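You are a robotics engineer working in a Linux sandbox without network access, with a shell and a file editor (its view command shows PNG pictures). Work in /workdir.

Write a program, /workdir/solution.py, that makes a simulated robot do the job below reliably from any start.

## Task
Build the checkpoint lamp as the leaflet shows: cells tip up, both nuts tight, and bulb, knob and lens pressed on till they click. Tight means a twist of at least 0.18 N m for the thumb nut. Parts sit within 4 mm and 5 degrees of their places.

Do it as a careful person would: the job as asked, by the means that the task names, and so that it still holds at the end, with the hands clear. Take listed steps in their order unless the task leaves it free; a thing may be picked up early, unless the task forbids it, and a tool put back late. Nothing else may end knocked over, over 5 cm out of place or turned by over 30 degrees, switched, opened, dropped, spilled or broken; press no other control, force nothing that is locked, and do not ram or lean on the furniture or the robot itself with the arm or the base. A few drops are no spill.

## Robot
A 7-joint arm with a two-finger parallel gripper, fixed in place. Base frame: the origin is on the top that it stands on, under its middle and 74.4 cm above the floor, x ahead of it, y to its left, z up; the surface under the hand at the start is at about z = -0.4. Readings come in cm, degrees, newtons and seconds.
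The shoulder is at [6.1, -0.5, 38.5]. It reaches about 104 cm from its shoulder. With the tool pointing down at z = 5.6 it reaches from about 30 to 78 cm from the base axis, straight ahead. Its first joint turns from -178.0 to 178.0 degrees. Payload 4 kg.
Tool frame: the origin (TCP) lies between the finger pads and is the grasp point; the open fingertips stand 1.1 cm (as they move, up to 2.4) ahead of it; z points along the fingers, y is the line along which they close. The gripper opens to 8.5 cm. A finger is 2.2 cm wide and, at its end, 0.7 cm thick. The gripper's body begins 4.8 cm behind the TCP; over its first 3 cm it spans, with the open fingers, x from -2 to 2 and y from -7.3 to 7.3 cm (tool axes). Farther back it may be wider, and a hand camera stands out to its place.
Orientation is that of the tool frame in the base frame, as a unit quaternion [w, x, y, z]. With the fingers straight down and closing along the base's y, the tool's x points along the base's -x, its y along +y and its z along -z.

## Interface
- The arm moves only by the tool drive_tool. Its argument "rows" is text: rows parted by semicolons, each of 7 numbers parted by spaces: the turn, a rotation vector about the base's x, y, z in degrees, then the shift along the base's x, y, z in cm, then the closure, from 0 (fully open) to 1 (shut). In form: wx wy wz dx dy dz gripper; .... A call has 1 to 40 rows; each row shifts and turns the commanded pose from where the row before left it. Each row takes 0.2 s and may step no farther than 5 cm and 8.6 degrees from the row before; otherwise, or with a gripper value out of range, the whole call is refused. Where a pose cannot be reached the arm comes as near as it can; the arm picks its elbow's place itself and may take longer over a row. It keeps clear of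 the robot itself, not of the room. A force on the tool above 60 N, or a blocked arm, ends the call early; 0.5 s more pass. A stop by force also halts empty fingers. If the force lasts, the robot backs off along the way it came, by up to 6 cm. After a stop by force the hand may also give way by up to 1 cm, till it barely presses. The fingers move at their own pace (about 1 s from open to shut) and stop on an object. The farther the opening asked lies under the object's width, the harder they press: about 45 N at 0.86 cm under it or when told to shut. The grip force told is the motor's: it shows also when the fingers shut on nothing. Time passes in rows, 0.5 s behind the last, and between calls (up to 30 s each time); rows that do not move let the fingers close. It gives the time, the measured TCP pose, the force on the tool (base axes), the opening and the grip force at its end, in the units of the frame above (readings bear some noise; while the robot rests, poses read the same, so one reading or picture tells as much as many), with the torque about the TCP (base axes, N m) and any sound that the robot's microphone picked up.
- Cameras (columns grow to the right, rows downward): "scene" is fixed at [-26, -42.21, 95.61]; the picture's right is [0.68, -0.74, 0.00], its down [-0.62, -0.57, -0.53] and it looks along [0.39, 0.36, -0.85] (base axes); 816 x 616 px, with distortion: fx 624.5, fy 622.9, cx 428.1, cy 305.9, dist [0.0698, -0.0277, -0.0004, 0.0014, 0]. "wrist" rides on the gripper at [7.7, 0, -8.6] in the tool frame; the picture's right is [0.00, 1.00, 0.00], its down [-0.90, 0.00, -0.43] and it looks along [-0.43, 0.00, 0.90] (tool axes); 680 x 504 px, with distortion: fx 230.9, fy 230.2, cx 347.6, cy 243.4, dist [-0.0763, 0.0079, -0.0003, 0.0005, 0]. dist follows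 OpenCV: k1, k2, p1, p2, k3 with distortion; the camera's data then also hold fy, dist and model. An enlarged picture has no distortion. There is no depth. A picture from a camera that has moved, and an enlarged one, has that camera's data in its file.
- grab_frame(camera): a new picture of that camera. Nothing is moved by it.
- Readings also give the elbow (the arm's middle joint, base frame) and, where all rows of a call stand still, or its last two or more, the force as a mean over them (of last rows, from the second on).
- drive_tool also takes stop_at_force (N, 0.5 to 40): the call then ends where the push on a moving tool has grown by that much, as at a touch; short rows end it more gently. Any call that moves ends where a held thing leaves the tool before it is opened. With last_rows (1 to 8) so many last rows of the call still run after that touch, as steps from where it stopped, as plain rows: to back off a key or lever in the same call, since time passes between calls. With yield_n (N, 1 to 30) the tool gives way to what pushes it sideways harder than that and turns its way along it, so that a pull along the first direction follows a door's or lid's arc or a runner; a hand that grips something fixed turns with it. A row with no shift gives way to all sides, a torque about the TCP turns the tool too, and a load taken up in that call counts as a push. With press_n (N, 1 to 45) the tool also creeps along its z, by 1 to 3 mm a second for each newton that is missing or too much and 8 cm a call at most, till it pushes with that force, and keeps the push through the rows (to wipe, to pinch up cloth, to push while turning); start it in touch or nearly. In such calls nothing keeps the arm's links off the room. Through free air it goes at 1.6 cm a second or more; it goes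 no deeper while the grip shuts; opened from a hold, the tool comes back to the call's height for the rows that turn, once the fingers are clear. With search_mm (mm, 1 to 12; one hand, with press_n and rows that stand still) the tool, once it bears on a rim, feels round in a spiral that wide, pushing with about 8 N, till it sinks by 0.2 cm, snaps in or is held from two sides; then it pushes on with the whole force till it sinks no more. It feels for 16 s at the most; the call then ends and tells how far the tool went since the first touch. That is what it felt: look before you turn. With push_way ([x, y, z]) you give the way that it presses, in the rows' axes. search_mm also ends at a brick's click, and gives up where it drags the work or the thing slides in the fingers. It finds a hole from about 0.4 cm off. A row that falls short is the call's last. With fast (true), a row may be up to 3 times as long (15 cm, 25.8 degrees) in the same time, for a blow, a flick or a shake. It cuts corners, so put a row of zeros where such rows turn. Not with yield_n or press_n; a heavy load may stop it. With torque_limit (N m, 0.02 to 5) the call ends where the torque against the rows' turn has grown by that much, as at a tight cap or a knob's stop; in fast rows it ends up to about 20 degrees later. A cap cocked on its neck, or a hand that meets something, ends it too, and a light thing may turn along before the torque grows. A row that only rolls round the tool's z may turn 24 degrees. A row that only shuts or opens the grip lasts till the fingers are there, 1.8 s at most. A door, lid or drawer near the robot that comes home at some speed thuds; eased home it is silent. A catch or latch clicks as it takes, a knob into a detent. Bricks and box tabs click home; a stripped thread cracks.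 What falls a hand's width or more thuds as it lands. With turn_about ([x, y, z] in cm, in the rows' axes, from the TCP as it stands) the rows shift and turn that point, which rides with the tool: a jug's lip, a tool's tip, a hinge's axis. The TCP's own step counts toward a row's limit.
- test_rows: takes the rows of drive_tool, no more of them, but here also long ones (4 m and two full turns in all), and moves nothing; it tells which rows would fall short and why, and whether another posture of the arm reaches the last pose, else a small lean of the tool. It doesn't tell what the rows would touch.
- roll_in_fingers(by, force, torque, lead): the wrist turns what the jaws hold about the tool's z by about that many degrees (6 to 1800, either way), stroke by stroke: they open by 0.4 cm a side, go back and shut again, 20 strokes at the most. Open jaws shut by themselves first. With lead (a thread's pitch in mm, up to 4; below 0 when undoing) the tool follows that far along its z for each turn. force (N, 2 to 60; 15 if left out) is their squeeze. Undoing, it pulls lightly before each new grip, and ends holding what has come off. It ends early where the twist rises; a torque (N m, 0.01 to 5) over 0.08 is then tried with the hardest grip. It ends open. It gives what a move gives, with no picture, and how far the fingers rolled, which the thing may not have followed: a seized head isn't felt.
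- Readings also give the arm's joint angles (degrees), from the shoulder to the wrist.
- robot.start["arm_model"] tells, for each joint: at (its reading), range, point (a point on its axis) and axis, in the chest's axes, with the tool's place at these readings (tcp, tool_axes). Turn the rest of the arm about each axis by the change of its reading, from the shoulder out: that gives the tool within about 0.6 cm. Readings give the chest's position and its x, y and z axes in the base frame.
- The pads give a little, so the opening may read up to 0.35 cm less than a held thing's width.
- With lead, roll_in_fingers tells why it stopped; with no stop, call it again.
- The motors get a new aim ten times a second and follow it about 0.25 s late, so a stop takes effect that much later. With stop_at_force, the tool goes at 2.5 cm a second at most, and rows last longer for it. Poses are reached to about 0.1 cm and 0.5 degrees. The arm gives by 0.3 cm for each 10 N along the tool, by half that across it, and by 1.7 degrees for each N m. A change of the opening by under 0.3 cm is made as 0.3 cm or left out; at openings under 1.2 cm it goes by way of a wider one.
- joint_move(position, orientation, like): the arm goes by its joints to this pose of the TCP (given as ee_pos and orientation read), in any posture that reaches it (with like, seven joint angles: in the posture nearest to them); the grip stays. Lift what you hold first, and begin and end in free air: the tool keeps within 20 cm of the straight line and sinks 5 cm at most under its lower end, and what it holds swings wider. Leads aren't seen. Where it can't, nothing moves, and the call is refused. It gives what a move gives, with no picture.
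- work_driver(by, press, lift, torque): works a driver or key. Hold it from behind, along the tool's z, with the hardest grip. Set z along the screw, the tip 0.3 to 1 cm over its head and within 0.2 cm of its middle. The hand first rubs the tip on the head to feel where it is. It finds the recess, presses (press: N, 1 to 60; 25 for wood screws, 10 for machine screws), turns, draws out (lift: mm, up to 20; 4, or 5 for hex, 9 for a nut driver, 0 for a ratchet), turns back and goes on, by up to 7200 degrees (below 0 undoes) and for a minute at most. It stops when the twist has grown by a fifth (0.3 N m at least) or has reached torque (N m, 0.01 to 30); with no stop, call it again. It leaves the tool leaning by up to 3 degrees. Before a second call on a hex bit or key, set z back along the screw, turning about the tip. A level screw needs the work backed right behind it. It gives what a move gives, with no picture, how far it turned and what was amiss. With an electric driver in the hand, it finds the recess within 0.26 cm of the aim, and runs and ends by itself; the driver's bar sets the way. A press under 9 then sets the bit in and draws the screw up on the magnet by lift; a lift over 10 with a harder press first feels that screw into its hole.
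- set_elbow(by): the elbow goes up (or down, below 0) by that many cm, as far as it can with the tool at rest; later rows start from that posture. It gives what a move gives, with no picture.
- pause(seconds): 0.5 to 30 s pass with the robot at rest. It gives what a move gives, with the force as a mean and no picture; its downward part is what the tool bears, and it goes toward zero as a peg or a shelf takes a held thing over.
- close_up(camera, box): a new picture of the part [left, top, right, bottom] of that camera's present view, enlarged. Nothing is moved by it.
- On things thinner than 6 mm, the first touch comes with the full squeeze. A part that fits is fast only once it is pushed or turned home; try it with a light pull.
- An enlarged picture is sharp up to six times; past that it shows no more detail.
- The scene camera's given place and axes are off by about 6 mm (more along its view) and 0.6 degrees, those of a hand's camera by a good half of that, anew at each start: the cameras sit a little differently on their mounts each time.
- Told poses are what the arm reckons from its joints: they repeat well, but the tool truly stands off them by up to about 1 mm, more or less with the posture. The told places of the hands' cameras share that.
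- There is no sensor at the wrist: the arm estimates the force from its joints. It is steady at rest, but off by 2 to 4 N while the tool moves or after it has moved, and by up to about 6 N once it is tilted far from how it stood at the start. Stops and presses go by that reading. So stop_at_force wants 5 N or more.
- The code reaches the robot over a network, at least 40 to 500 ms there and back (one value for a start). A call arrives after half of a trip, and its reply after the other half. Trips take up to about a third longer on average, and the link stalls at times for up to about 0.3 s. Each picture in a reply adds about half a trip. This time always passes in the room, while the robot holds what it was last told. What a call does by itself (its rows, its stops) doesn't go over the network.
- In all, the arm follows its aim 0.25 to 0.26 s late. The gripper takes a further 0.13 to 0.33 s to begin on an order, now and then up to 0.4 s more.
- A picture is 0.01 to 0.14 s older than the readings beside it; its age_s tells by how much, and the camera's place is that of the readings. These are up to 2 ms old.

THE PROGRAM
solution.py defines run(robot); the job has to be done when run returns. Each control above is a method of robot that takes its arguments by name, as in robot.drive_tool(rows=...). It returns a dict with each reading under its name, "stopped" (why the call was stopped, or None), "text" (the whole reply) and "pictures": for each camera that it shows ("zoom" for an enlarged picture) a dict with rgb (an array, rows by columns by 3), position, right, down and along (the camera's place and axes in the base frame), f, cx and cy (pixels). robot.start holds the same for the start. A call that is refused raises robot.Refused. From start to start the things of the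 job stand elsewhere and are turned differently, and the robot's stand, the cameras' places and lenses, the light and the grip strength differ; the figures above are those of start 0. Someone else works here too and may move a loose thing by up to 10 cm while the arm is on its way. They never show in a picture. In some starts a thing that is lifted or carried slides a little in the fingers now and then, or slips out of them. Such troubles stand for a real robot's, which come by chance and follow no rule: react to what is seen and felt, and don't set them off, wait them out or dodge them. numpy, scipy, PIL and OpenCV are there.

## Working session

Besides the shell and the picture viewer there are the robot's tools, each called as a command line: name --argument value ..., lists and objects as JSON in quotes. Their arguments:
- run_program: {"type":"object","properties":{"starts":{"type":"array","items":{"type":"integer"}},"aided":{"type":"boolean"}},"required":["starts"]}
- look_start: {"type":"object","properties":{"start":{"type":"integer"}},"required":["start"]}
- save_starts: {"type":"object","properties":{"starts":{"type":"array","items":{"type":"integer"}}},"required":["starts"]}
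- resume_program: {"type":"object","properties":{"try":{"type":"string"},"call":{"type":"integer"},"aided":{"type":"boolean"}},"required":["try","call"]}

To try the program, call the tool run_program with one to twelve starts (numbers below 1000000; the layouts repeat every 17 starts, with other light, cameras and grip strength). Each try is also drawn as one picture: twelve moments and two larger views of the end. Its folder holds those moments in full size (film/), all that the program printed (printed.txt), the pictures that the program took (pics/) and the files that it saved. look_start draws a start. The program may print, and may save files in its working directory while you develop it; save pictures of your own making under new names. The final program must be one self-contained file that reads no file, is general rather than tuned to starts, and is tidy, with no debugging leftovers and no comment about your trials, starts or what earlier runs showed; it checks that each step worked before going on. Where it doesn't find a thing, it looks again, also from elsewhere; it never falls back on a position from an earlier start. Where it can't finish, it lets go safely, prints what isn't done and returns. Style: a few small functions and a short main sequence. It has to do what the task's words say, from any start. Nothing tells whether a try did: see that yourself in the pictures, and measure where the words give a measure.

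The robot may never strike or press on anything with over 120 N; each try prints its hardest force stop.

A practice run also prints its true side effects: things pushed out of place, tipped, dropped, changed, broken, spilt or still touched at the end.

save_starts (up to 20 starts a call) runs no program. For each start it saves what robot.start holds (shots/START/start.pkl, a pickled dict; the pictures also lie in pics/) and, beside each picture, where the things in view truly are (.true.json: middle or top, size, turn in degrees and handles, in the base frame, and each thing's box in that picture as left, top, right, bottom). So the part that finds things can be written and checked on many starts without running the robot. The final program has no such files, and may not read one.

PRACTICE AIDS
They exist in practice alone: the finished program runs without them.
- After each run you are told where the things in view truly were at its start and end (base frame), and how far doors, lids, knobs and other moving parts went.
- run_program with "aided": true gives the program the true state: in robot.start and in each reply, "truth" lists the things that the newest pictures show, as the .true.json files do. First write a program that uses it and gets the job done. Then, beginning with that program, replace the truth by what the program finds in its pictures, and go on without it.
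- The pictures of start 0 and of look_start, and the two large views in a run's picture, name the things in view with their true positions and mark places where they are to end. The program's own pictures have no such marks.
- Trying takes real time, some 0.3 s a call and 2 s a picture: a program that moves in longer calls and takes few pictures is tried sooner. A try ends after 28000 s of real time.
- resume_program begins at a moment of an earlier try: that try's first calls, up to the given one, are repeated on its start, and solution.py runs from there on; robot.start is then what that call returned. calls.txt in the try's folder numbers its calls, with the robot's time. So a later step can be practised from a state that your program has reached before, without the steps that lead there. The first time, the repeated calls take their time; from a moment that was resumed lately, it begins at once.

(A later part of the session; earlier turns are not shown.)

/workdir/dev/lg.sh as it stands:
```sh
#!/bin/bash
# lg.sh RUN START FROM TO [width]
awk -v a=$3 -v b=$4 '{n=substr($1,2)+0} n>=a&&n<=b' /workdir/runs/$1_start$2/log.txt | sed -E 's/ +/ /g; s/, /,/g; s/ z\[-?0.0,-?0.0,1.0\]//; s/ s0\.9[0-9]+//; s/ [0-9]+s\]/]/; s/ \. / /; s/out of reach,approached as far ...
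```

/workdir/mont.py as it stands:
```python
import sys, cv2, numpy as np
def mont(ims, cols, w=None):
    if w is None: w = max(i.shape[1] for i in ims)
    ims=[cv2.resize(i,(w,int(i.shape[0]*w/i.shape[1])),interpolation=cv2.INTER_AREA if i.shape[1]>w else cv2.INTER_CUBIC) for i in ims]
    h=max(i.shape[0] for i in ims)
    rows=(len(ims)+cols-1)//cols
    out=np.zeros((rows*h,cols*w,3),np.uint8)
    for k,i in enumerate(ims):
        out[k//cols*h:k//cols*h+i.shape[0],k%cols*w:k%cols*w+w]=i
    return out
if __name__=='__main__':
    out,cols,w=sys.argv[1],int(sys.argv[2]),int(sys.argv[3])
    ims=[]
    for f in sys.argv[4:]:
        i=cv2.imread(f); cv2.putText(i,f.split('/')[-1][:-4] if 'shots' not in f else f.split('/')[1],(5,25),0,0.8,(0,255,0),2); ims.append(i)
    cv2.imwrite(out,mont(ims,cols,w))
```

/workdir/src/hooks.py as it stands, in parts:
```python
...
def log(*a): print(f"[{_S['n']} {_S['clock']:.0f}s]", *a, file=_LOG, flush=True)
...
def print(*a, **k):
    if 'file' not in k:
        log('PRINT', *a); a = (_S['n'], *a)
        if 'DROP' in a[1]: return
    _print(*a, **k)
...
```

run_program --starts '[246,247,249,251,253,255,241,244,239,242,252,248]' --aided true

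```text
start 246: the program ran to its end; ended at 1496 s after 582 calls; force stops 0; side effects: none; picture: runs/024_start246/film.png
truly, at the start (base frame, cm): lamp base middle [28.6, -10.1, 4.5], turned -89.0 degrees; lamp cell middle [16.1, -17.4, 2.6], turned 0.0 degrees; lamp cell middle [44.0, -14.3, 2.6], turned 14.0 degrees; lamp cell middle [19.0, -33.6, 2.6], turned 177.0 degrees; lamp cell middle [17.8, -41.6, 2.6], turned 66.0 degrees; lamp cover middle [39.3, 18.5, 2.5], turned -93.0 degrees; reflector ring middle [18.0, 21.2, 0.6], turned -58.0 degrees; thumb nut middle [40.4, -1.8, 0.5], turned 94.0 degrees; thumb nut middle [20.0, 29.1, 0.5], turned -35.0 degrees; plug-in bulb middle [23.5, -50.6, 0.8], turned 96.0 degrees; amber lens middle [30.2, -33.5, 4.5], turned 20.0 degrees; switch knob middle [19.8, 6.6, 0.6], turned 22.0 degrees; leaflet middle [57.3, -10.5, 12.5], turned -91.0 degrees
truly, at the end (base frame, cm): lamp base middle [29.8, -12.0, 4.5], turned -108.0 degrees; lamp cover middle [29.8, -12.1, 7.3], turned 72.0 degrees; thumb nut middle [32.1, -4.8, 8.5], turned 47.0 degrees; thumb nut middle [27.5, -19.2, 8.5], turned -107.0 degrees; amber lens middle [29.8, -12.1, 12.5], turned 42.0 degrees; switch knob middle [35.3, -8.4, 8.5], turned 73.0 degrees; leaflet middle [57.3, -10.5, 12.5], turned -91.0 degrees
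369 bulb: it is no longer where it was seen
406 bulb: the hand met something beside it
582 The lamp is built.

start 247: the program ran to its end; ended at 1386 s after 550 calls; force stops 0; side effects: none; picture: runs/024_start247/film.png
truly, at the start (base frame, cm): lamp base middle [31.2, 4.7, 4.3], turned -104.0 degrees; lamp cell middle [41.8, -28.3, 2.3], turned 53.0 degrees; lamp cell middle [22.1, -38.4, 2.3], turned 99.0 degrees; lamp cell middle [37.3, -19.6, 2.3], turned -20.0 degrees; lamp cover middle [45.8, 26.7, 2.2], turned -103.0 degrees; reflector ring middle [25.6, 40.6, 0.3], turned 168.0 degrees; thumb nut middle [42.8, 5.7, 0.2], turned 14.0 degrees; thumb nut middle [25.0, 28.4, 0.2], turned 78.0 degrees; plug-in bulb middle [35.3, -26.1, 0.5], turned 125.0 degrees; amber lens middle [17.7, -14.6, 4.3], turned -127.0 degrees; switch knob middle [16.8, 20.4, 0.2], turned 122.0 degrees; leaflet middle [58.1, -2.7, 13.0], turned -105.0 degrees
truly, at the end (base frame, cm): lamp base middle [33.0, 4.6, 4.3], turned -99.0 degrees; lamp cover middle [33.1, 4.7, 7.1], turned 81.0 degrees; thumb nut middle [34.2, 12.2, 8.3], turned 80.0 degrees; thumb nut middle [31.8, -3.1, 8.3], turned 79.0 degrees; amber lens middle [33.1, 4.7, 12.4], turned -56.0 degrees; switch knob middle [38.0, 9.3, 8.4], turned 133.0 degrees; leaflet middle [58.1, -2.7, 13.0], turned -105.0 degrees
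291 thumb nut: it is no longer where it was seen
550 The lamp is built.

start 249: the program ran to its end; ended at 1317 s after 486 calls; force stops 0; side effects: none; picture: runs/024_start249/film.png
truly, at the start (base frame, cm): lamp base middle [34.3, 10.2, 4.7], turned 82.0 degrees; lamp cell middle [52.3, -29.8, 2.7], turned -61.0 degrees; lamp cell middle [27.4, -20.3, 2.7], turned -114.0 degrees; lamp cell middle [11.5, -17.8, 2.7], turned 15.0 degrees; lamp cover middle [29.6, 49.0, 2.6], turned 93.0 degrees; reflector ring middle [4.0, 47.0, 0.7], turned 155.0 degrees; thumb nut middle [24.9, 29.9, 0.6], turned -119.0 degrees; thumb nut middle [38.5, 28.8, 0.6], turned -177.0 degrees; plug-in bulb middle [26.9, -13.1, 0.9], turned 132.0 degrees; amber lens middle [40.4, -9.0, 4.7], turned 95.0 degrees; switch knob middle [16.3, 31.6, 0.6], turned 173.0 degrees; battery pack middle [25.5, 65.6, 4.2], turned -76.0 degrees; battery pack middle [20.2, 64.3, 4.2], turned -76.0 degrees; stub aerial middle [9.5, 58.8, 4.3], turned -76.0 degrees; stub aerial middle [8.3, 63.1, 4.3], turned -76.0 degrees; battery block middle [21.8, 68.9, 0.7], turned -76.0 degrees
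truly, at the end (base frame, cm): lamp base middle [34.3, 10.2, 4.7], turned 82.0 degrees; lamp cover middle [34.2, 10.2, 7.5], turned 82.0 degrees; thumb nut middle [35.4, 17.9, 8.7], turned 114.0 degrees; thumb nut middle [33.2, 2.5, 8.7], turned -27.0 degrees; amber lens middle [34.2, 10.2, 12.8], turned 127.0 degrees; switch knob middle [39.1, 14.9, 8.8], turned -5.0 degrees; leaflet middle [56.7, 17.5, 13.7], turned -76.0 degrees
485 The lamp is built.

start 251: the program ran to its end; ended at 1928 s after 697 calls; force stops 0; side effects: none; picture: runs/024_start251/film.png
truly, at the start (base frame, cm): lamp base middle [25.5, 12.6, 4.8], turned -95.0 degrees; lamp cell middle [28.8, -10.5, 2.9], turned 164.0 degrees; lamp cell middle [23.8, -4.9, 2.9], turned 18.0 degrees; lamp cover middle [33.8, 37.2, 2.8], turned -89.0 degrees; reflector ring middle [16.0, 42.3, 0.8], turned -14.0 degrees; thumb nut middle [22.1, 30.9, 0.7], turned -119.0 degrees; thumb nut middle [6.8, 32.4, 0.7], turned -60.0 degrees; plug-in bulb middle [38.6, -27.3, 1.0], turned 110.0 degrees; amber lens middle [37.8, -10.1, 4.8], turned 164.0 degrees; switch knob middle [49.6, 33.3, 0.7], turned 117.0 degrees; leaflet middle [54.8, 6.8, 12.3], turned -90.0 degrees
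truly, at the end (base frame, cm): lamp base middle [29.5, 11.7, 4.8], turned -72.0 degrees; lamp cover middle [29.6, 11.6, 7.7], turned 109.0 degrees; thumb nut middle [32.0, 4.3, 9.0], turned 140.0 degrees; thumb nut middle [27.1, 19.2, 9.0], turned -164.0 degrees; amber lens middle [29.6, 11.6, 13.1], turned -50.0 degrees; switch knob middle [31.9, 18.1, 9.0], turned 52.0 degrees; leaflet middle [54.8, 6.8, 12.3], turned -90.0 degrees
147 cell: it is no longer where it was seen
529 lens: it does not go in
579 lens: it does not go in
629 lens: it does not go in
695 The lamp is built.

start 253: the program ran to its end; ended at 1379 s after 509 calls; force stops 0; side effects: none; picture: runs/024_start253/film.png
truly, at the start (base frame, cm): lamp base middle [40.0, 27.7, 4.4], turned 10.0 degrees; lamp cell middle [63.8, 52.4, 2.5], turned 140.0 degrees; lamp cell middle [74.2, 40.4, 2.5], turned 70.0 degrees; lamp cell middle [63.7, 42.1, 2.5], turned 124.0 degrees; lamp cell middle [50.3, 42.4, 2.5], turned -52.0 degrees; lamp cover middle [12.2, 36.1, 2.4], turned 5.0 degrees; reflector ring middle [16.2, 21.9, 0.5], turned 165.0 degrees; thumb nut middle [37.4, 10.3, 0.4], turned 165.0 degrees; thumb nut middle [-4.1, 29.7, 0.4], turned 117.0 degrees; plug-in bulb middle [58.1, 29.5, 0.7], turned 59.0 degrees; amber lens middle [62.7, 18.5, 4.4], turned -24.0 degrees; switch knob middle [43.3, 43.2, 0.5], turned 59.0 degrees
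truly, at the end (base frame, cm): lamp base middle [40.0, 27.7, 4.4], turned 10.0 degrees; lamp cover middle [40.1, 27.8, 7.1], turned 10.0 degrees; thumb nut middle [47.4, 29.0, 8.3], turned -167.0 degrees; thumb nut middle [32.7, 26.4, 8.3], turned 9.0 degrees; amber lens middle [40.1, 27.8, 12.2], turned -5.0 degrees; switch knob middle [45.8, 24.7, 8.4], turned 91.0 degrees
505 The lamp is built.

start 255: the program ran to its end; ended at 1636 s after 587 calls; force stops 0; side effects: none; picture: runs/024_start255/film.png
truly, at the start (base frame, cm): lamp base middle [27.7, -8.7, 4.3], turned -108.0 degrees; lamp cell middle [33.2, -48.2, 2.4], turned -16.0 degrees; lamp cell middle [32.6, -26.6, 2.4], turned 71.0 degrees; lamp cell middle [19.9, -23.8, 2.4], turned -54.0 degrees; lamp cover middle [39.9, 19.9, 2.3], turned -133.0 degrees; reflector ring middle [20.6, 35.7, 0.5], turned 48.0 degrees; thumb nut middle [14.2, 12.0, 0.4], turned -17.0 degrees; thumb nut middle [18.9, 20.2, 0.4], turned 76.0 degrees; plug-in bulb middle [1.6, -27.9, 0.6], turned 34.0 degrees; amber lens middle [23.9, -34.7, 4.3], turned 117.0 degrees; switch knob middle [41.6, 2.4, 0.4], turned -164.0 degrees; leaflet middle [51.9, -17.6, 12.4], turned -97.0 degrees
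truly, at the end (base frame, cm): lamp base middle [29.3, -9.3, 4.3], turned -111.0 degrees; lamp cover middle [29.3, -9.4, 7.0], turned 69.0 degrees; thumb nut middle [32.0, -2.3, 8.3], turned -160.0 degrees; thumb nut middle [26.7, -16.4, 8.3], turned -139.0 degrees; amber lens middle [29.3, -9.4, 12.2], turned 156.0 degrees; switch knob middle [34.9, -6.0, 8.3], turned 175.0 degrees; leaflet middle [51.9, -17.6, 12.4], turned -97.0 degrees
179 cell: it is no longer where it was seen
587 The lamp is built.

start 241: the program ran to its end; ended at 1302 s after 530 calls; force stops 0; side effects: none; picture: runs/024_start241/film.png
truly, at the start (base frame, cm): lamp base middle [35.7, 35.0, 4.4], turned 94.0 degrees; lamp cell middle [21.6, 0.3, 2.5], turned -160.0 degrees; lamp cell middle [22.6, 9.0, 2.5], turned -100.0 degrees; lamp cell middle [39.3, 11.8, 2.5], turned 90.0 degrees; lamp cell middle [21.3, 17.1, 2.5], turned -147.0 degrees; lamp cover middle [41.7, 72.5, 2.4], turned 114.0 degrees; reflector ring middle [16.6, 65.0, 0.5], turned 166.0 degrees; thumb nut middle [14.4, 42.8, 0.4], turned -53.0 degrees; thumb nut middle [36.5, 51.4, 0.4], turned 12.0 degrees; plug-in bulb middle [28.3, 18.1, 0.7], turned 20.0 degrees; amber lens middle [49.7, 0.8, 4.4], turned 75.0 degrees; switch knob middle [19.5, 40.4, 0.4], turned -49.0 degrees; leaflet middle [57.1, 34.1, 13.5], turned -88.0 degrees
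truly, at the end (base frame, cm): lamp base middle [35.7, 35.0, 4.4], turned 94.0 degrees; lamp cover middle [35.7, 35.1, 7.2], turned 94.0 degrees; thumb nut middle [35.2, 42.7, 8.5], turned 49.0 degrees; thumb nut middle [36.2, 27.4, 8.5], turned 179.0 degrees; amber lens middle [35.7, 35.1, 12.5], turned 129.0 degrees; switch knob middle [39.5, 40.6, 8.5], turned 15.0 degrees; bulb block middle [30.5, 0.5, 2.5], turned -87.0 degrees
133 cell: it is no longer where it was seen
528 The lamp is built.

start 244: the program ran to its end; ended at 1257 s after 526 calls; force stops 0; side effects: none; picture: runs/024_start244/film.png
truly, at the start (base frame, cm): lamp base middle [35.2, 31.2, 3.9], turned 107.0 degrees; lamp cell middle [52.3, 7.4, 2.0], turned 112.0 degrees; lamp cell middle [15.7, 20.4, 2.0], turned 84.0 degrees; lamp cell middle [13.5, 27.1, 2.0], turned 14.0 degrees; lamp cell middle [21.0, 7.4, 2.0], turned 84.0 degrees; lamp cover middle [43.7, 71.0, 1.9], turned 138.0 degrees; reflector ring middle [14.1, 70.1, 0.0], turned -51.0 degrees; thumb nut middle [17.4, 44.2, -0.1], turned -69.0 degrees; thumb nut middle [21.9, 57.5, -0.1], turned -130.0 degrees; plug-in bulb middle [45.3, -12.2, 0.2], turned 80.0 degrees; amber lens middle [42.1, 4.6, 3.9], turned 163.0 degrees; switch knob middle [24.5, 51.0, 0.0], turned 31.0 degrees; leaflet middle [57.6, 35.6, 13.3], turned -90.0 degrees; bulb block middle [31.0, -2.0, 0.2], turned -87.0 degrees
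truly, at the end (base frame, cm): lamp base middle [34.9, 30.8, 3.9], turned 105.0 degrees; lamp cover middle [34.8, 30.9, 6.6], turned 105.0 degrees; thumb nut middle [33.0, 38.2, 7.8], turned -109.0 degrees; thumb nut middle [36.8, 23.5, 7.8], turned 151.0 degrees; amber lens middle [34.8, 30.9, 11.8], turned -166.0 degrees; switch knob middle [37.5, 36.9, 7.9], turned 16.0 degrees; bulb block middle [31.0, -2.0, 0.2], turned -87.0 degrees
349 bulb: it is no longer where it was seen
524 The lamp is built.

start 239: the program ran to its end; ended at 1337 s after 574 calls; force stops 0; side effects: none; picture: runs/024_start239/film.png
truly, at the start (base frame, cm): lamp base middle [35.7, 0.7, 4.3], turned 76.0 degrees; lamp cell middle [43.6, -16.9, 2.5], turned -148.0 degrees; lamp cell middle [27.2, -20.4, 2.5], turned -128.0 degrees; lamp cell middle [37.9, -16.0, 2.5], turned -156.0 degrees; lamp cell middle [48.1, -26.7, 2.5], turned 176.0 degrees; lamp cover middle [39.4, 37.3, 2.4], turned 164.0 degrees; reflector ring middle [12.2, 44.4, 0.5], turned 137.0 degrees; thumb nut middle [14.4, 12.7, 0.4], turned 160.0 degrees; thumb nut middle [20.6, 14.3, 0.4], turned -8.0 degrees; plug-in bulb middle [29.9, -29.0, 0.7], turned -10.0 degrees; amber lens middle [14.8, -27.6, 4.3], turned 7.0 degrees; switch knob middle [32.2, 16.9, 0.5], turned 16.0 degrees; leaflet middle [57.9, 6.7, 12.5], turned -89.0 degrees; battery pack middle [38.2, 56.8, 4.0], turned -89.0 degrees
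truly, at the end (base frame, cm): lamp base middle [35.7, 0.7, 4.3], turned 77.0 degrees; lamp cover middle [35.6, 0.7, 7.0], turned 77.0 degrees; thumb nut middle [33.9, -6.6, 8.2], turned 69.0 degrees; thumb nut middle [37.4, 7.9, 8.2], turned -95.0 degrees; amber lens middle [35.6, 0.7, 12.2], turned 74.0 degrees; switch knob middle [40.7, 4.8, 8.3], turned 53.0 degrees; leaflet middle [57.9, 6.7, 12.5], turned -89.0 degrees
408 bulb: the hand met something beside it
573 The lamp is built.

start 242: the program ran to its end; ended at 1215 s after 525 calls; force stops 0; side effects: none; picture: runs/024_start242/film.png
truly, at the start (base frame, cm): lamp base middle [28.4, -16.5, 4.3], turned -104.0 degrees; lamp cell middle [0.5, -35.8, 2.3], turned 174.0 degrees; lamp cell middle [29.8, -34.1, 2.3], turned 46.0 degrees; lamp cell middle [13.0, -47.4, 2.3], turned 160.0 degrees; lamp cell middle [21.4, -38.3, 2.3], turned -130.0 degrees; lamp cover middle [41.9, 6.1, 2.2], turned -105.0 degrees; reflector ring middle [39.1, 24.0, 0.2], turned -110.0 degrees; thumb nut middle [28.4, 21.8, 0.1], turned 87.0 degrees; thumb nut middle [25.7, 12.0, 0.1], turned -83.0 degrees; plug-in bulb middle [13.7, -40.5, 0.4], turned -16.0 degrees; amber lens middle [32.0, -59.3, 4.3], turned 93.0 degrees; switch knob middle [51.2, 7.9, 0.1], turned 127.0 degrees; leaflet middle [52.6, -23.8, 13.3], turned -105.0 degrees
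truly, at the end (base frame, cm): lamp base middle [28.4, -16.5, 4.3], turned -104.0 degrees; lamp cover middle [28.5, -16.4, 7.1], turned -104.0 degrees; thumb nut middle [30.4, -8.8, 8.4], turned 3.0 degrees; thumb nut middle [26.5, -24.2, 8.4], turned 165.0 degrees; amber lens middle [28.5, -16.4, 12.6], turned 129.0 degrees; switch knob middle [23.0, -20.6, 8.5], turned -16.0 degrees; leaflet middle [52.6, -23.8, 13.3], turned -105.0 degrees
525 The lamp is built.

start 252: the program ran to its end; ended at 1332 s after 479 calls; force stops 0; side effects: none; picture: runs/024_start252/film.png
truly, at the start (base frame, cm): lamp base middle [16.7, -23.1, 4.3], turned 52.0 degrees; lamp cell middle [-7.2, -44.9, 2.4], turned 160.0 degrees; lamp cell middle [-4.9, -24.9, 2.4], turned -68.0 degrees; lamp cell middle [8.7, -60.9, 2.4], turned -104.0 degrees; lamp cell middle [-12.0, -41.9, 2.4], turned 114.0 degrees; lamp cover middle [39.9, -12.3, 2.3], turned -38.0 degrees; reflector ring middle [33.3, 12.9, 0.4], turned -114.0 degrees; thumb nut middle [26.0, -31.1, 0.3], turned -5.0 degrees; thumb nut middle [45.2, 1.3, 0.3], turned 91.0 degrees; plug-in bulb middle [9.3, -69.6, 0.6], turned -73.0 degrees; amber lens middle [3.7, -39.0, 4.3], turned -34.0 degrees; switch knob middle [5.3, -18.2, 0.3], turned -4.0 degrees; leaflet middle [35.2, -45.9, 12.9], turned -130.0 degrees; bulb block middle [-9.6, -53.2, 0.6], turned -130.0 degrees
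truly, at the end (base frame, cm): lamp base middle [17.6, -24.1, 4.3], turned 41.0 degrees; lamp cover middle [17.6, -24.1, 7.1], turned 40.0 degrees; thumb nut middle [11.8, -29.1, 8.3], turned 21.0 degrees; thumb nut middle [23.4, -19.1, 8.3], turned -77.0 degrees; amber lens middle [17.6, -24.1, 12.4], turned -3.0 degrees; switch knob middle [24.3, -23.8, 8.4], turned 96.0 degrees; stub aerial middle [41.9, 18.6, 3.8], turned -130.0 degrees; battery pack middle [52.6, 12.8, 3.7], turned -130.0 degrees; battery pack middle [56.6, 9.5, 3.7], turned -130.0 degrees; stub aerial middle [44.6, 21.8, 3.8], turned -130.0 degrees
479 The lamp is built.

start 248: the program ran to its end; ended at 1274 s after 508 calls; force stops 0; side effects: none; picture: runs/024_start248/film.png
truly, at the start (base frame, cm): lamp base middle [29.7, 27.3, 4.8], turned -28.0 degrees; lamp cell middle [26.4, 11.2, 2.8], turned -127.0 degrees; lamp cell middle [22.9, 3.3, 2.8], turned 107.0 degrees; lamp cell middle [31.1, 0.8, 2.8], turned -58.0 degrees; lamp cell middle [47.5, -11.8, 2.8], turned -81.0 degrees; lamp cover middle [37.1, 53.8, 2.7], turned -89.0 degrees; reflector ring middle [16.6, 52.3, 0.8], turned 30.0 degrees; thumb nut middle [48.6, 59.3, 0.7], turned 76.0 degrees; thumb nut middle [26.9, 44.9, 0.7], turned -78.0 degrees; plug-in bulb middle [42.9, -2.1, 1.0], turned 64.0 degrees; amber lens middle [39.4, 7.9, 4.8], turned -176.0 degrees; switch knob middle [24.9, 53.9, 0.7], turned -151.0 degrees; leaflet middle [58.4, 28.7, 12.9], turned -88.0 degrees; bulb block middle [30.7, -9.4, 1.0], turned -89.0 degrees
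truly, at the end (base frame, cm): lamp base middle [29.8, 27.2, 4.8], turned -28.0 degrees; lamp cover middle [29.8, 27.2, 7.6], turned -29.0 degrees; thumb nut middle [36.6, 23.5, 8.8], turned -171.0 degrees; thumb nut middle [23.0, 30.9, 8.8], turned 62.0 degrees; amber lens middle [29.8, 27.2, 12.9], turned -115.0 degrees; switch knob middle [32.4, 20.9, 8.9], turned -140.0 degrees; bulb block middle [30.7, -9.4, 1.0], turned -89.0 degrees
507 The lamp is built.
```

```bash
cd /workdir
mkdir -p old/v8 && cp src/*.py old/v8/; dev/lg.sh 024 251 500 531 230 | grep -vE "joint" ; echo ...; dev/lg.sh 024 251 660 695 230 | grep -vE "joint"
```

```text
[506] find_loose lens -> <lens [ 37.84 -10.18 -0.05] yaw0.0 sc0.59>
[506] locate lens -> <lens [ 37.84 -10.18 -0.05] yaw0.0 sc0.59>
[506] LOCATED lens tipped 0 score 0.59 true amber lens tilt 0 off [-0.04 0.08 -0.08]
[506] cheapest -> <plan 0.2 [-18.0,33.0,11.0,5.0,-0.0,-92.0] [26.0,26.0,19.0,-0.0,5.0,2.0]>
[506] cheapest -> <plan 8.2 [-18.0,33.0,11.0,5.0,-0.0,-92.0] [-36.0,47.0,11.0,-1.0,5.0,6.0]>
[507] drive 1 [30.27,-7.68,30.0] F [1.1,-0.3,2.6] Tz 0.08 w 3.61 q [-27,0,-9,128,0,50,0] 
[511] fit <lens [ 37.78 -10.24 -0.05] yaw0.0 sc0.72> d [ 0. 0. 0. -0.06 -0.06 0. ] 
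[511] measure lens score 0.53
[512] drive 4 stop_a=6 [37.76,-10.3,12.57] F [-0.2,0.5,4.0] Tz 0.07 w 3.61 q [-22,34,1,128,-16,19,-72] 
[513] drive 9 stop_a=6 [37.77,-10.33,10.87] F [1.0,-0.3,4.1] Tz -0.02 w 3.61 q [-24,37,-1,128,-17,16,-70] 
[514] drive 2 stop_a=6 [37.69,-10.35,10.61] F [0.3,1.0,1.8] Tz 0.01 w 3.61 q [-23,38,0,128,-17,16,-71] 
[515] drive 1 [37.7,-10.32,10.61] F [0.5,1.0,1.9] Tz -0.03 w 2.72 q [-23,37,0,128,-17,15,-71] 
[515] pick -> 
[516] drive 6 [37.67,-10.27,27.72] F [-0.8,-0.6,1.3] Tz 0.06 w 2.72 q [-15,13,9,118,-9,49,-80] 
[521] drive 3 stop_a=10 [21.8,7.21,24.86] F [-0.4,0.5,1.3] Tz 0.11 w 2.69 q [23,-3,-1,145,0,38,5] 
[522] TRUE amber lens off [-0.47 -0.29 -0.61] tool [-0.56 0.03 0.61] tilt 2 yaw -51.0 0.996] yaw138.6 sc0.53>
[522] fit <cover [29.63 11.61 4.78] yaw108.5 sc0.72> d [-0. 0. -0.01 -0.01 -0.03 0. ] 
[522] sight_lamp -> 
[522] aim -> [29.72 11.66 18.72][-0.3,4.8,2.2]
[523] drive 1 [21.93,7.26,27.64] F [-0.2,0.0,0.0] Tz -0.1 w 2.69 q [23,-7,-1,140,0,47,5] 
[525] drive 7 stop_a=10 [29.64,11.71,21.42] F [-0.2,0.4,4.1] Tz 0.29 w 2.69 q [25,17,-2,131,2,37,0] 
[526] drive 5 stop_a=6 [29.78,11.67,20.55] F [1.2,1.9,1.6] Tz 0.19 w 2.69 q [24,18,-2,131,1,35,0] 
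[527] drive 3 stop_a=6 [29.74,11.64,20.42] F [-1.3,1.9,2.7] Tz 0.08 w 2.69 q [24,18,-2,132,2,35,0] STOP 3: TOUCH
[528] drive 2 stop_a=6 [29.75,11.73,20.41] F [-1.0,1.1,2.7] Tz 0.05 w 2.69 q [24,18,-2,132,2,34,0] STOP 2: TOUCH
[529] drive 10 press_=10 search=4 [29.87,11.88,19.66] F [-0.6,1.2,4.1] Tz -0.01 w 2.69 q [25,19,-2,132,2,32,0] the tool went since the first touch: [0.12,0.17,-0.73] / STOP 10: it sank and bears again,or is held from two sides; th
[529] insert FAILED it does not go in
[529] PRINT lens: it does not go in
[530] drive 3 [29.93,11.92,28.1] F [-0.2,0.7,0.9] Tz -0.21 w 2.69 q [24,8,-3,124,1,52,1] 
...
[660] drive 5 stop_a=6 [37.78,-10.14,12.53] F [-0.5,0.4,3.3] Tz 0.03 w 3.53 q [-23,34,0,128,-16,19,-73] 
[661] drive 9 stop_a=6 [37.81,-10.16,10.86] F [0.0,1.2,2.4] Tz 0.18 w 3.53 q [-24,37,-2,128,-16,16,-72] 
[662] drive 2 stop_a=6 [37.78,-10.13,10.56] F [-0.8,1.6,2.2] Tz 0.11 w 3.53 q [-23,38,-1,128,-16,15,-72] 
[663] drive 1 [37.79,-10.14,10.57] F [-0.5,1.6,2.2] Tz 0.14 w 2.69 q [-23,38,-1,128,-16,15,-72] 
[663] pick -> 
[664] drive 6 [37.71,-10.06,27.68] F [-1.1,1.4,-0.4] Tz -0.19 w 2.69 q [-16,13,8,118,-9,49,-81] 
[669] drive 3 stop_a=10 [21.83,7.27,24.82] F [-1.6,0.2,1.8] Tz -0.02 w 2.69 q [23,-2,-1,144,0,38,4] 
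[670] TRUE amber lens off [-0.24 -0.12 0.08] tool [-0.27 -0.01 -0.08] tilt 5 yaw -51.0 0.997] yaw138.3 sc0.53>
[670] fit <cover [29.65 11.59 4.78] yaw108.5 sc0.74> d [-0. 0. -0.03 0. -0.03 0. ] 
[670] sight_lamp -> 
[670] aim -> [29.76 11.65 18.69][-0.4,4.7,2.4]
[671] drive 1 [21.86,7.31,27.7] F [-1.6,1.4,-0.9] Tz -0.11 w 2.69 q [23,-7,-1,140,0,47,4] 
[673] drive 7 stop_a=10 [29.73,11.56,21.31] F [-1.1,1.1,1.9] Tz 0.19 w 2.69 q [24,17,-2,131,1,37,1] 
[674] drive 5 stop_a=6 [29.78,11.7,20.52] F [-0.7,1.5,3.5] Tz 0.15 w 2.69 q [25,18,-2,131,2,36,0] 
[675] drive 3 stop_a=6 [29.78,11.64,20.01] F [-1.2,1.8,2.9] Tz 0.26 w 2.69 q [25,19,-2,132,2,34,0] 
[676] drive 3 stop_a=6 [29.7,11.63,19.59] F [0.4,1.8,2.1] Tz 0.19 w 2.69 q [25,20,-2,132,2,33,0] 
[677] drive 9 stop_a=6 [29.82,11.66,19.0] F [-0.5,1.6,1.9] Tz 0.17 w 2.69 q [24,21,-2,132,2,32,1] STOP 6: TOUCH
[678] drive 6 stop_a=6 [29.8,11.67,18.99] F [-0.8,1.8,3.4] Tz 0.13 w 2.69 q [24,21,-2,132,2,32,1] STOP 3: TOUCH
[678] insert -> 
[679] drive 10 press_=20 [29.87,11.71,18.96] F [-2.7,1.5,18.8] Tz 0.13 w 2.69 q [25,21,-2,132,2,32,1] 
[680] drive 1 [29.84,11.72,18.94] F [-1.0,0.2,2.9] Tz 0.14 w 3.53 q [25,21,-2,132,2,32,0] 
[681] drive 2 [29.82,11.6,22.26] F [-0.6,-0.3,2.1] Tz -0.16 w 3.53 q [24,16,-2,130,1,39,1] 
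[683] drive 2 stop_a=10 [29.64,11.56,21.73] F [-1.7,0.8,2.1] Tz -0.01 w 3.53 q [24,13,-2,135,0,32,0] 
[684] drive 1 [29.64,11.57,21.74] F [-1.9,0.8,2.1] Tz 0.0 w 0.0 q [24,13,-2,135,0,32,0] 
[685] drive 3 stop_a=6 [29.64,11.59,21.34] F [-0.9,0.8,2.8] Tz -0.03 w 0.0 q [24,14,-2,135,1,31,0] 
[686] drive 8 stop_a=6 [29.65,11.6,20.55] F [-1.7,-0.5,3.6] Tz -0.1 w 0.0 q [26,15,0,136,0,29,0] STOP 6: TOUCH
[687] drive 4 stop_a=6 [29.67,11.61,20.55] F [-1.9,0.0,4.5] Tz -0.13 w 0.0 q [26,15,0,136,0,29,0] STOP 3: TOUCH
[688] drive 10 press_=32 [29.67,11.62,20.42] F [-6.3,0.3,31.5] Tz -0.18 w 0.0 q [26,16,0,136,0,28,0] heard: snap
[688] push_on_top -> 
[689] drive 1 [29.64,11.49,21.75] F [-0.9,2.0,-0.2] Tz -0.38 w 0.0 q [26,13,0,135,0,32,0] 
[691] fit <cover [29.64 11.63 4.78] yaw108.5 sc0.92> d [ 0. -0. 0.03 -0.02 0.04 0. ] 
[691] sight_lamp -> 
[693] fit <lens [29.68 11.63 8.06] yaw138.5 sc0.75> d [0. 0. 0. 0.04 0. 0. ] 
[693] measure lens score 0.48
[693] inspect -> 
[694] drive 1 [30.75,12.19,28.8] F [-2.8,-0.3,1.3] Tz -0.05 w 0.81 q [26,5,0,126,0,49,0] 
[695] PRINT The lamp is built.
[695] end real 2019 cpu 167
```

```bash
cd /workdir && grep "TRUE amber" runs/024_start251/log.txt | cut -c1-150; cat > dev/slid.py <<'E'
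import sys,glob,re,numpy as np
for r in sys.argv[1:]:
  for d in sorted(glob.glob(f'/workdir/runs/{r}_*')):
    out=[];last=None
    for l in open(d+'/log.txt'):
        m=re.match(r'\[(\d+) .*TRUE (.*) off \[(.*?)\] tool \[(.*?)\] tilt (\S+)',l)
        if m:
            v=np.array(m[4].split(),float)
            if np.linalg.norm(v)>.38 and not (last and last[0]==m[2] and int(m[1])-last[1]<8): out.append(f"{m[1]} {m[2].split()[-1]} {v.tolist()} t{m[5]}"); last=(m[2],int(m[1]))
    print(d[-12:],'; '.join(out))
E
python3 dev/slid.py 019 021 022 024
```

```text
[522 1532s]   TRUE amber lens off [-0.47 -0.29 -0.61] tool [-0.56  0.03  0.61] tilt 2 yaw -51.0 0.996] yaw138.6 s0.986 sc0.53>
[570 1639s]   TRUE amber lens off [-0.3  -0.24 -0.3 ] tool [-0.38  0.06  0.3 ] tilt 4 yaw -50.0 0.996] yaw139.2 s0.986 sc0.53>
[620 1761s]   TRUE amber lens off [-0.25 -0.12 -0.14] tool [-0.28 -0.01  0.14] tilt 5 yaw -50.0 0.996] yaw138.3 s0.986 sc0.54>
[670 1882s]   TRUE amber lens off [-0.24 -0.12  0.08] tool [-0.27 -0.01 -0.08] tilt 5 yaw -51.0 0.997] yaw138.3 s0.986 sc0.53>
s/019_start0 296 cover [5.52, -0.08, 15.36] t0; 339 cover [5.2, -0.09, 15.43] t0; 381 ring [-0.08, -0.04, 0.56] t0
/019_start26 328 ring [-0.05, 0.02, 0.49] t5; 458 lens [-0.46, 0.08, -0.22] t15
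/019_start27 331 ring [-0.23, -0.02, 0.49] t5
/019_start28 308 ring [-0.01, -0.05, 0.5] t0
/019_start32 329 ring [-0.1, -0.02, 0.54] t5
/019_start33 334 ring [-0.14, 0.07, 0.5] t1
/019_start35 355 ring [-0.17, -0.08, 0.44] t0
/019_start42 342 ring [-0.01, 0.02, 0.44] t5
/019_start48 344 ring [-0.11, -0.04, 0.38] t0
/019_start57 304 ring [-0.01, -0.07, 0.39] t0
/019_start64 352 ring [0.01, -0.04, 0.5] t0
/019_start88 309 ring [-0.0, 0.0, 0.56] t0
021_start204 385 ring [0.02, 0.03, 0.58] t0
021_start205 405 ring [-0.0, -0.02, 0.54] t0
021_start206 300 cover [-0.29, -3.75, 8.56] t0; 343 ring [0.03, 0.0, 0.48] t5
021_start207 369 ring [0.09, 0.05, 0.52] t0
021_start208 345 ring [0.03, -0.05, 0.45] t5
021_start209 332 ring [-0.03, 0.0, 0.65] t0
021_start210 317 ring [0.09, 0.01, 0.5] t0
021_start211 340 ring [-0.07, -0.06, 0.42] t0
021_start214 336 ring [-0.11, 0.05, 0.54] t6
021_start216 386 ring [-0.07, -0.11, 0.55] t0
021_start218 327 ring [-0.03, -0.05, 0.52] t0
021_start220 333 ring [-0.06, 0.01, 0.43] t0
022_start222 154 cover [0.02, 0.01, 0.57] t0
022_start223 
022_start224 
022_start225 
022_start227 281 bulb [-0.03, -0.01, 0.48] t46
022_start229 
022_start232 
022_start235 
024_start239 370 ring [-0.08, -0.04, 0.66] t0
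024_start241 347 ring [-0.01, -0.01, 0.5] t0
024_start242 347 ring [-0.04, -0.01, 0.4] t5
024_start244 325 ring [0.07, 0.03, 0.49] t1
024_start246 344 ring [0.01, -0.02, 0.59] t5
024_start247 185 cell [-0.05, -0.0, 0.46] t12; 385 ring [-0.02, 0.04, 0.39] t0; 453 bulb [0.13, -0.08, 0.43] t40; 525 lens [-0.55, 0.0, -0.33] t15
024_start248 338 ring [0.07, -0.0, 0.45] t5
024_start249 322 ring [-0.06, -0.06, 0.46] t0
024_start251 247 cover [0.02, 0.03, 0.46] t0; 370 ring [-0.04, 0.08, 0.51] t0; 522 lens [-0.56, 0.03, 0.61] t2; 570 lens [-0.38, 0.06, 0.3] t4
024_start252 338 ring [0.09, 0.03, 0.51] t0
024_start253 323 ring [0.0, -0.04, 0.39] t5
024_start255 420 ring [-0.09, 0.03, 0.52] t0
```

```bash
cd /workdir && dev/lg.sh 024 246 378 408 200 | grep -vE "joint"; echo; dev/lg.sh 024 239 372 410 200 | grep -vE "joint"
```

```text
[378] fit <cover [ 29.75 -12.07 4.61] yaw72.0 sc0.60> d [ 0. -0. -0.01 -0.02 0.04 0. ] 
[378] sight_lamp -> 
[378] recover -> 
[378] ==== install bulb real 1415 cpu 106
[378] find_loose bulb -> <bulb [ 23.4 -42.77 1.03] z[0.069,-0.998,0.0] yaw-86.0 sc0.40>
[385] find_loose bulb -> <bulb [ 23.37 -42.76 1.03] z[0.076,-0.997,0.0] yaw-85.6 sc0.39>
[385] locate bulb -> <bulb [ 23.37 -42.76 1.03] z[0.076,-0.997,0.0] yaw-85.6 sc0.39>
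[385] LOCATED bulb tipped 90 score 0.39 true plug-in bulb tilt 90 off [ 0.01 0.01 -0.23]
[385] find_loose lens -> <lens [ 30.03 -33.42 -0.02] yaw0.0 sc0.40>
[385] cheapest -> <plan 115.7 [-69.0,50.0,3.0,7.0,24.0,-16.0] [-25.0,25.0,13.0,-36.0,-54.0,-33.0]>
[385] cheapest -> <plan 18.3 [-69.0,50.0,3.0,4.0,14.0,-16.0] [-83.0,51.0,3.0,-9.0,-12.0,143.0]>
[386] drive 1 [20.74,-37.86,30.03] F [-1.4,-0.1,-0.4] Tz 0.04 w 2.91 q [-69,14,0,112,0,44,0] 
[389] drive 10 stop_a=10 [23.64,-46.7,5.8] F [-0.9,-0.4,0.7] Tz 0.14 w 2.91 q [-71,61,1,78,-5,56,-10] 
[390] fit <bulb [ 23.39 -42.91 1.03] z[0.091,-0.996,0.0] yaw-84.8 sc0.66> d [-0. -0. 0.85 0.03 -0.15 0. ] 
[390] measure bulb score 0.31
[390] fit <bulb [ 23.38 -42.81 0.94] z[0.093,-0.996,0.0] yaw-84.6 sc0.69> d [-0. -0. 1. 0.01 -0.05 -0.09] 
[391] drive 5 stop_a=6 [23.79,-46.92,5.17] F [-1.6,0.0,4.2] Tz 0.0 w 2.91 q [-71,61,1,77,-5,56,-10] 
[392] drive 12 stop_a=6 [23.77,-46.92,5.15] F [-0.9,-0.6,0.2] Tz 0.01 w 2.91 q [-71,62,1,76,-5,57,-10] STOP 4: TOUCH
[393] drive 12 stop_a=6 [23.71,-46.89,4.2] F [-1.0,-1.0,0.0] Tz -0.04 w 2.91 q [-71,62,1,77,-5,56,-10] STOP 8: TOUCH
[394] drive 7 stop_a=6 [23.76,-46.86,4.2] F [-0.7,-1.7,-0.3] Tz 0.05 w 2.91 q [-71,62,1,77,-5,55,-9] STOP 4: TOUCH
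[395] drive 5 stop_a=6 [23.38,-46.77,4.92] F [-0.3,-1.0,-1.6] Tz -0.1 w 2.91 q [-71,62,1,77,-5,56,-10] 
[396] drive 10 stop_a=6 [23.39,-46.78,4.05] F [-0.6,-1.6,1.2] Tz -0.13 w 2.91 q [-71,63,1,77,-5,56,-10] STOP 7: TOUCH
[397] drive 6 stop_a=6 [23.38,-46.87,4.05] F [-0.5,-1.5,0.7] Tz -0.12 w 2.91 q [-71,62,1,77,-5,55,-9] STOP 4: TOUCH
[398] drive 6 stop_a=6 [24.18,-46.63,4.98] F [-1.0,-1.0,-1.1] Tz -0.18 w 2.91 q [-70,62,1,77,-5,56,-10] 
[399] drive 11 stop_a=6 [24.08,-46.74,4.19] F [-0.8,-1.2,0.6] Tz 0.12 w 2.91 q [-70,62,1,77,-5,55,-10] STOP 7: TOUCH
[400] drive 7 stop_a=6 [24.06,-46.74,4.19] F [-0.3,-1.3,0.4] Tz -0.13 w 2.91 q [-70,63,1,76,-5,56,-10] STOP 4: TOUCH
[401] drive 5 stop_a=6 [23.71,-46.15,4.97] F [-0.2,-2.0,-0.5] Tz -0.11 w 2.91 q [-71,61,1,78,-6,56,-10] 
[402] drive 11 stop_a=6 [23.71,-46.36,4.04] F [-0.2,-1.3,1.5] Tz -0.08 w 2.91 q [-71,62,1,78,-6,55,-9] STOP 8: TOUCH
[403] drive 6 stop_a=6 [23.73,-46.3,3.99] F [-0.4,-1.3,0.1] Tz 0.04 w 2.91 q [-71,62,1,79,-6,54,-9] STOP 3: TOUCH
[404] drive 7 stop_a=6 [23.83,-47.22,4.81] F [0.1,-0.2,-1.2] Tz -0.04 w 2.91 q [-70,62,2,75,-6,57,-10] 
[405] drive 10 stop_a=6 [23.8,-47.36,3.82] F [0.0,-0.8,0.2] Tz 0.09 w 2.91 q [-71,63,2,75,-6,56,-9] STOP 8: TOUCH
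[406] drive 5 stop_a=6 [23.79,-47.35,3.81] F [-0.3,-0.6,0.3] Tz 0.06 w 2.91 q [-71,63,2,75,-6,56,-9] STOP 4: TOUCH
[406] pick FAILED the hand met something beside it
[406] PRINT bulb: the hand met something beside it
[407] drive 1 [23.79,-47.35,3.83] F [0.1,-0.6,0.0] Tz 0.06 w 3.71 q [-71,63,2,75,-6,56,-9] 
[408] drive 4 [23.87,-47.26,15.54] F [-1.4,-1.0,-0.2] Tz -0.29 w 3.71 q [-70,52,2,75,-5,68,-10] 

[372] drive 6 stop_a=6 [35.49,0.63,13.17] F [0.3,1.4,0.4] Tz 0.05 w 5.2 q [0,31,0,135,0,14,16] 
[373] drive 3 stop_a=6 [35.49,0.63,12.7] F [-1.3,1.5,0.3] Tz -0.08 w 5.2 q [0,32,0,135,0,13,17] 
[374] drive 3 stop_a=6 [35.52,0.63,12.27] F [0.1,2.2,1.5] Tz -0.01 w 5.2 q [0,33,0,135,0,12,17] 
[375] drive 10 stop_a=6 [35.55,0.6,10.94] F [1.0,1.3,0.6] Tz 0.01 w 5.2 q [1,35,0,135,0,10,16] STOP 10: TOUCH
[376] drive 3 stop_a=6 [35.54,0.61,10.94] F [0.7,1.0,0.4] Tz -0.03 w 5.2 q [1,35,0,135,0,10,16] STOP 3: TOUCH
[376] insert -> 
[377] drive 1 [35.54,0.61,10.93] F [0.9,1.0,0.0] Tz -0.03 w 6.0 q [1,35,0,135,0,10,16] 
[378] drive 2 [35.49,0.61,14.25] F [0.3,1.7,1.1] Tz 0.06 w 6.0 q [1,29,0,134,0,17,16] 
[380] fit <cover [35.55 0.62 4.46] yaw77.3 sc0.67> d [-0. 0. -0.01 -0. -0.01 0. ] 
[380] sight_lamp -> 
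[382] fit <reflector ring [35.54 0.62 7.55] yaw-62.7 sc0.88> d [ 0. 0. 0. -0.01 0. 0. ] 
[382] measure reflector ring score 0.67
[382] inspect -> 
[382] ==== install bulb real 1222 cpu 102
[382] find_loose bulb -> <bulb [ 32.28 -29.37 0.94] z[-0.984,0.177,0.0] yaw169.8 sc0.51>
[388] find_loose bulb -> <bulb [ 32.3 -29.37 0.94] z[-0.985,0.175,0.0] yaw169.9 sc0.55>
[388] locate bulb -> <bulb [ 32.3 -29.37 0.94] z[-0.985,0.175,0.0] yaw169.9 sc0.55>
[388] LOCATED bulb tipped 90 score 0.55 true plug-in bulb tilt 90 off [ 0.09 -0.14 -0.24]
[388] find_loose lens -> <lens [ 14.94 -27.53 -0.09] yaw0.0 sc0.58>
[388] cheapest -> <plan 17.5 [-52.0,36.0,3.0,17.0,-19.0,42.0] [-2.0,30.0,13.0,57.0,32.0,-61.0]>
[388] cheapest -> <plan 16.9 [-52.0,37.0,3.0,-0.0,0.0,42.0] [-35.0,46.0,3.0,-0.0,0.0,-25.0]>
[389] drive 1 [24.64,-22.63,29.96] F [1.3,1.0,1.2] Tz 0.09 w 2.87 q [-49,4,2,125,0,48,0] 
[391] drive 10 stop_a=10 [28.92,-28.72,5.67] F [-1.3,2.0,1.2] Tz -0.07 w 2.87 q [-52,46,0,122,2,11,40] 
[392] fit <bulb [ 32.35 -29.37 0.94] z[-0.985,0.172,0.0] yaw170.1 sc0.71> d [0. 0. 0.19 0.05 0. 0. ] 
[392] measure bulb score 0.38
[392] fit <bulb [ 32.3 -29.36 0.86] z[-0.985,0.172,0.0] yaw170.1 sc0.80> d [-0. 0. 0.15 0. 0.01 -0.08] 
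[393] drive 6 stop_a=6 [28.62,-28.77,4.51] F [1.2,1.0,0.6] Tz 0.05 w 2.87 q [-53,48,-1,122,2,10,40] 
[394] drive 9 stop_a=6 [28.75,-28.82,4.04] F [0.5,1.5,0.5] Tz -0.01 w 2.87 q [-52,49,0,122,2,9,40] STOP 6: TOUCH
[395] drive 7 stop_a=6 [28.73,-28.73,4.04] F [0.0,1.6,1.2] Tz 0.06 w 2.87 q [-52,49,0,122,2,9,40] STOP 3: TOUCH
[396] drive 4 stop_a=6 [28.67,-29.13,4.67] F [0.1,2.3,0.3] Tz -0.1 w 2.87 q [-53,48,-1,122,2,10,40] 
[397] drive 10 stop_a=6 [28.65,-29.1,4.03] F [0.5,1.8,1.2] Tz 0.07 w 2.87 q [-53,49,0,122,2,9,40] STOP 6: TOUCH
[398] drive 7 stop_a=6 [28.66,-29.15,4.04] F [-0.8,1.9,0.4] Tz 0.01 w 2.87 q [-53,49,-1,122,2,9,40] STOP 3: TOUCH
[399] drive 5 stop_a=6 [28.84,-28.33,4.65] F [-0.6,1.7,0.8] Tz -0.11 w 2.87 q [-52,48,-1,123,2,9,39] 
[400] drive 10 stop_a=6 [28.81,-28.43,3.45] F [-0.6,1.3,2.8] Tz 0.04 w 2.87 q [-51,50,0,122,2,8,39] STOP 10: TOUCH
[401] drive 4 stop_a=6 [28.82,-28.43,3.45] F [0.0,1.0,1.5] Tz 0.04 w 2.87 q [-51,50,0,122,2,8,39] STOP 3: TOUCH
[402] drive 7 stop_a=6 [28.24,-28.61,4.71] F [1.0,1.6,-0.2] Tz -0.01 w 2.87 q [-53,48,-1,123,3,9,40] 
[403] drive 10 stop_a=6 [28.26,-28.68,3.49] F [-1.0,1.2,1.3] Tz -0.1 w 2.87 q [-53,50,-1,123,3,7,40] STOP 9: TOUCH
[404] drive 4 stop_a=6 [28.3,-28.69,3.47] F [-1.0,1.9,1.9] Tz -0.07 w 2.87 q [-52,50,0,123,3,7,40] STOP 3: TOUCH
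[405] drive 8 stop_a=6 [29.23,-28.76,4.63] F [-0.3,1.3,0.7] Tz -0.04 w 2.87 q [-52,48,0,121,2,11,39] 
[406] drive 10 stop_a=6 [29.23,-28.84,3.99] F [-0.6,2.1,0.4] Tz -0.01 w 2.87 q [-52,49,0,121,2,10,39] STOP 7: TOUCH
[407] drive 6 stop_a=6 [29.25,-28.85,3.49] F [0.5,1.4,2.4] Tz 0.06 w 2.87 q [-52,50,-1,121,3,9,39] STOP 5: TOUCH
[408] drive 4 stop_a=6 [29.23,-28.81,3.47] F [-0.7,1.8,1.3] Tz 0.01 w 2.87 q [-52,50,-1,121,3,8,39] STOP 3: TOUCH
[408] pick FAILED the hand met something beside it
[408] PRINT bulb: the hand met something beside it
[409] drive 1 [29.22,-28.8,3.47] F [-0.8,2.0,1.0] Tz 0.01 w 3.67 q [-52,50,-1,121,3,8,39] 
[410] drive 4 [29.19,-28.82,15.24] F [-0.5,2.1,-0.7] Tz -0.01 w 3.67 q [-54,32,-2,120,2,27,39] 
```

```bash
cd /workdir && python3 mont.py m.png 3 600 runs/024_start246/fit0390_bulb.jpg runs/024_start239/fit0392_bulb.jpg runs/024_start251/fit0522_cover.jpg runs/024_start246/map0378_bulb.png runs/024_start239/map0382_bulb.png runs/024_start251/fit0670_cover.jpg; dev/lg.sh 024 246 415 440 200 | grep -E "cheapest|pick|TOUCH";  dev/lg.sh 024 239 415 445 200 | grep -E "cheapest|pick|TOUCH"
```

```text
[422] cheapest -> <plan 127.8 [-69.0,50.0,3.0,7.0,24.0,-16.0] [-25.0,25.0,13.0,-36.0,-54.0,-33.0]>
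[422] cheapest -> <plan 18.0 ENDS [-69.0,49.0,2.0,-5.0,1.0,73.0] [-76.0,52.0,2.0,5.0,0.0,-89.0]>
[432] pick -> 
[440] drive 18 stop_a=6 [18.64,-50.42,2.31] F [-0.5,-0.2,2.0] Tz 0.27 w 5.12 q [-80,59,-2,91,-8,31,-79] STOP 13: TOUCH
[422] cheapest -> <plan 23.1 [-52.0,36.0,3.0,17.0,-18.0,42.0] [4.0,30.0,13.0,-62.0,19.0,73.0]>
[422] cheapest -> <plan 20.5 ENDS [-50.0,37.0,2.0,-4.0,-3.0,131.0] [-36.0,52.0,2.0,-5.0,1.0,81.0]>
[432] pick -> 
[439] drive 18 stop_a=6 [48.26,-30.66,2.21] F [-0.5,1.9,1.8] Tz 0.1 w 5.03 q [-33,60,0,89,8,33,72] STOP 13: TOUCH
[440] drive 8 stop_a=6 [48.22,-30.62,2.21] F [-1.3,1.7,1.2] Tz 0.11 w 5.03 q [-33,60,0,89,8,33,71] STOP 3: TOUCH
```

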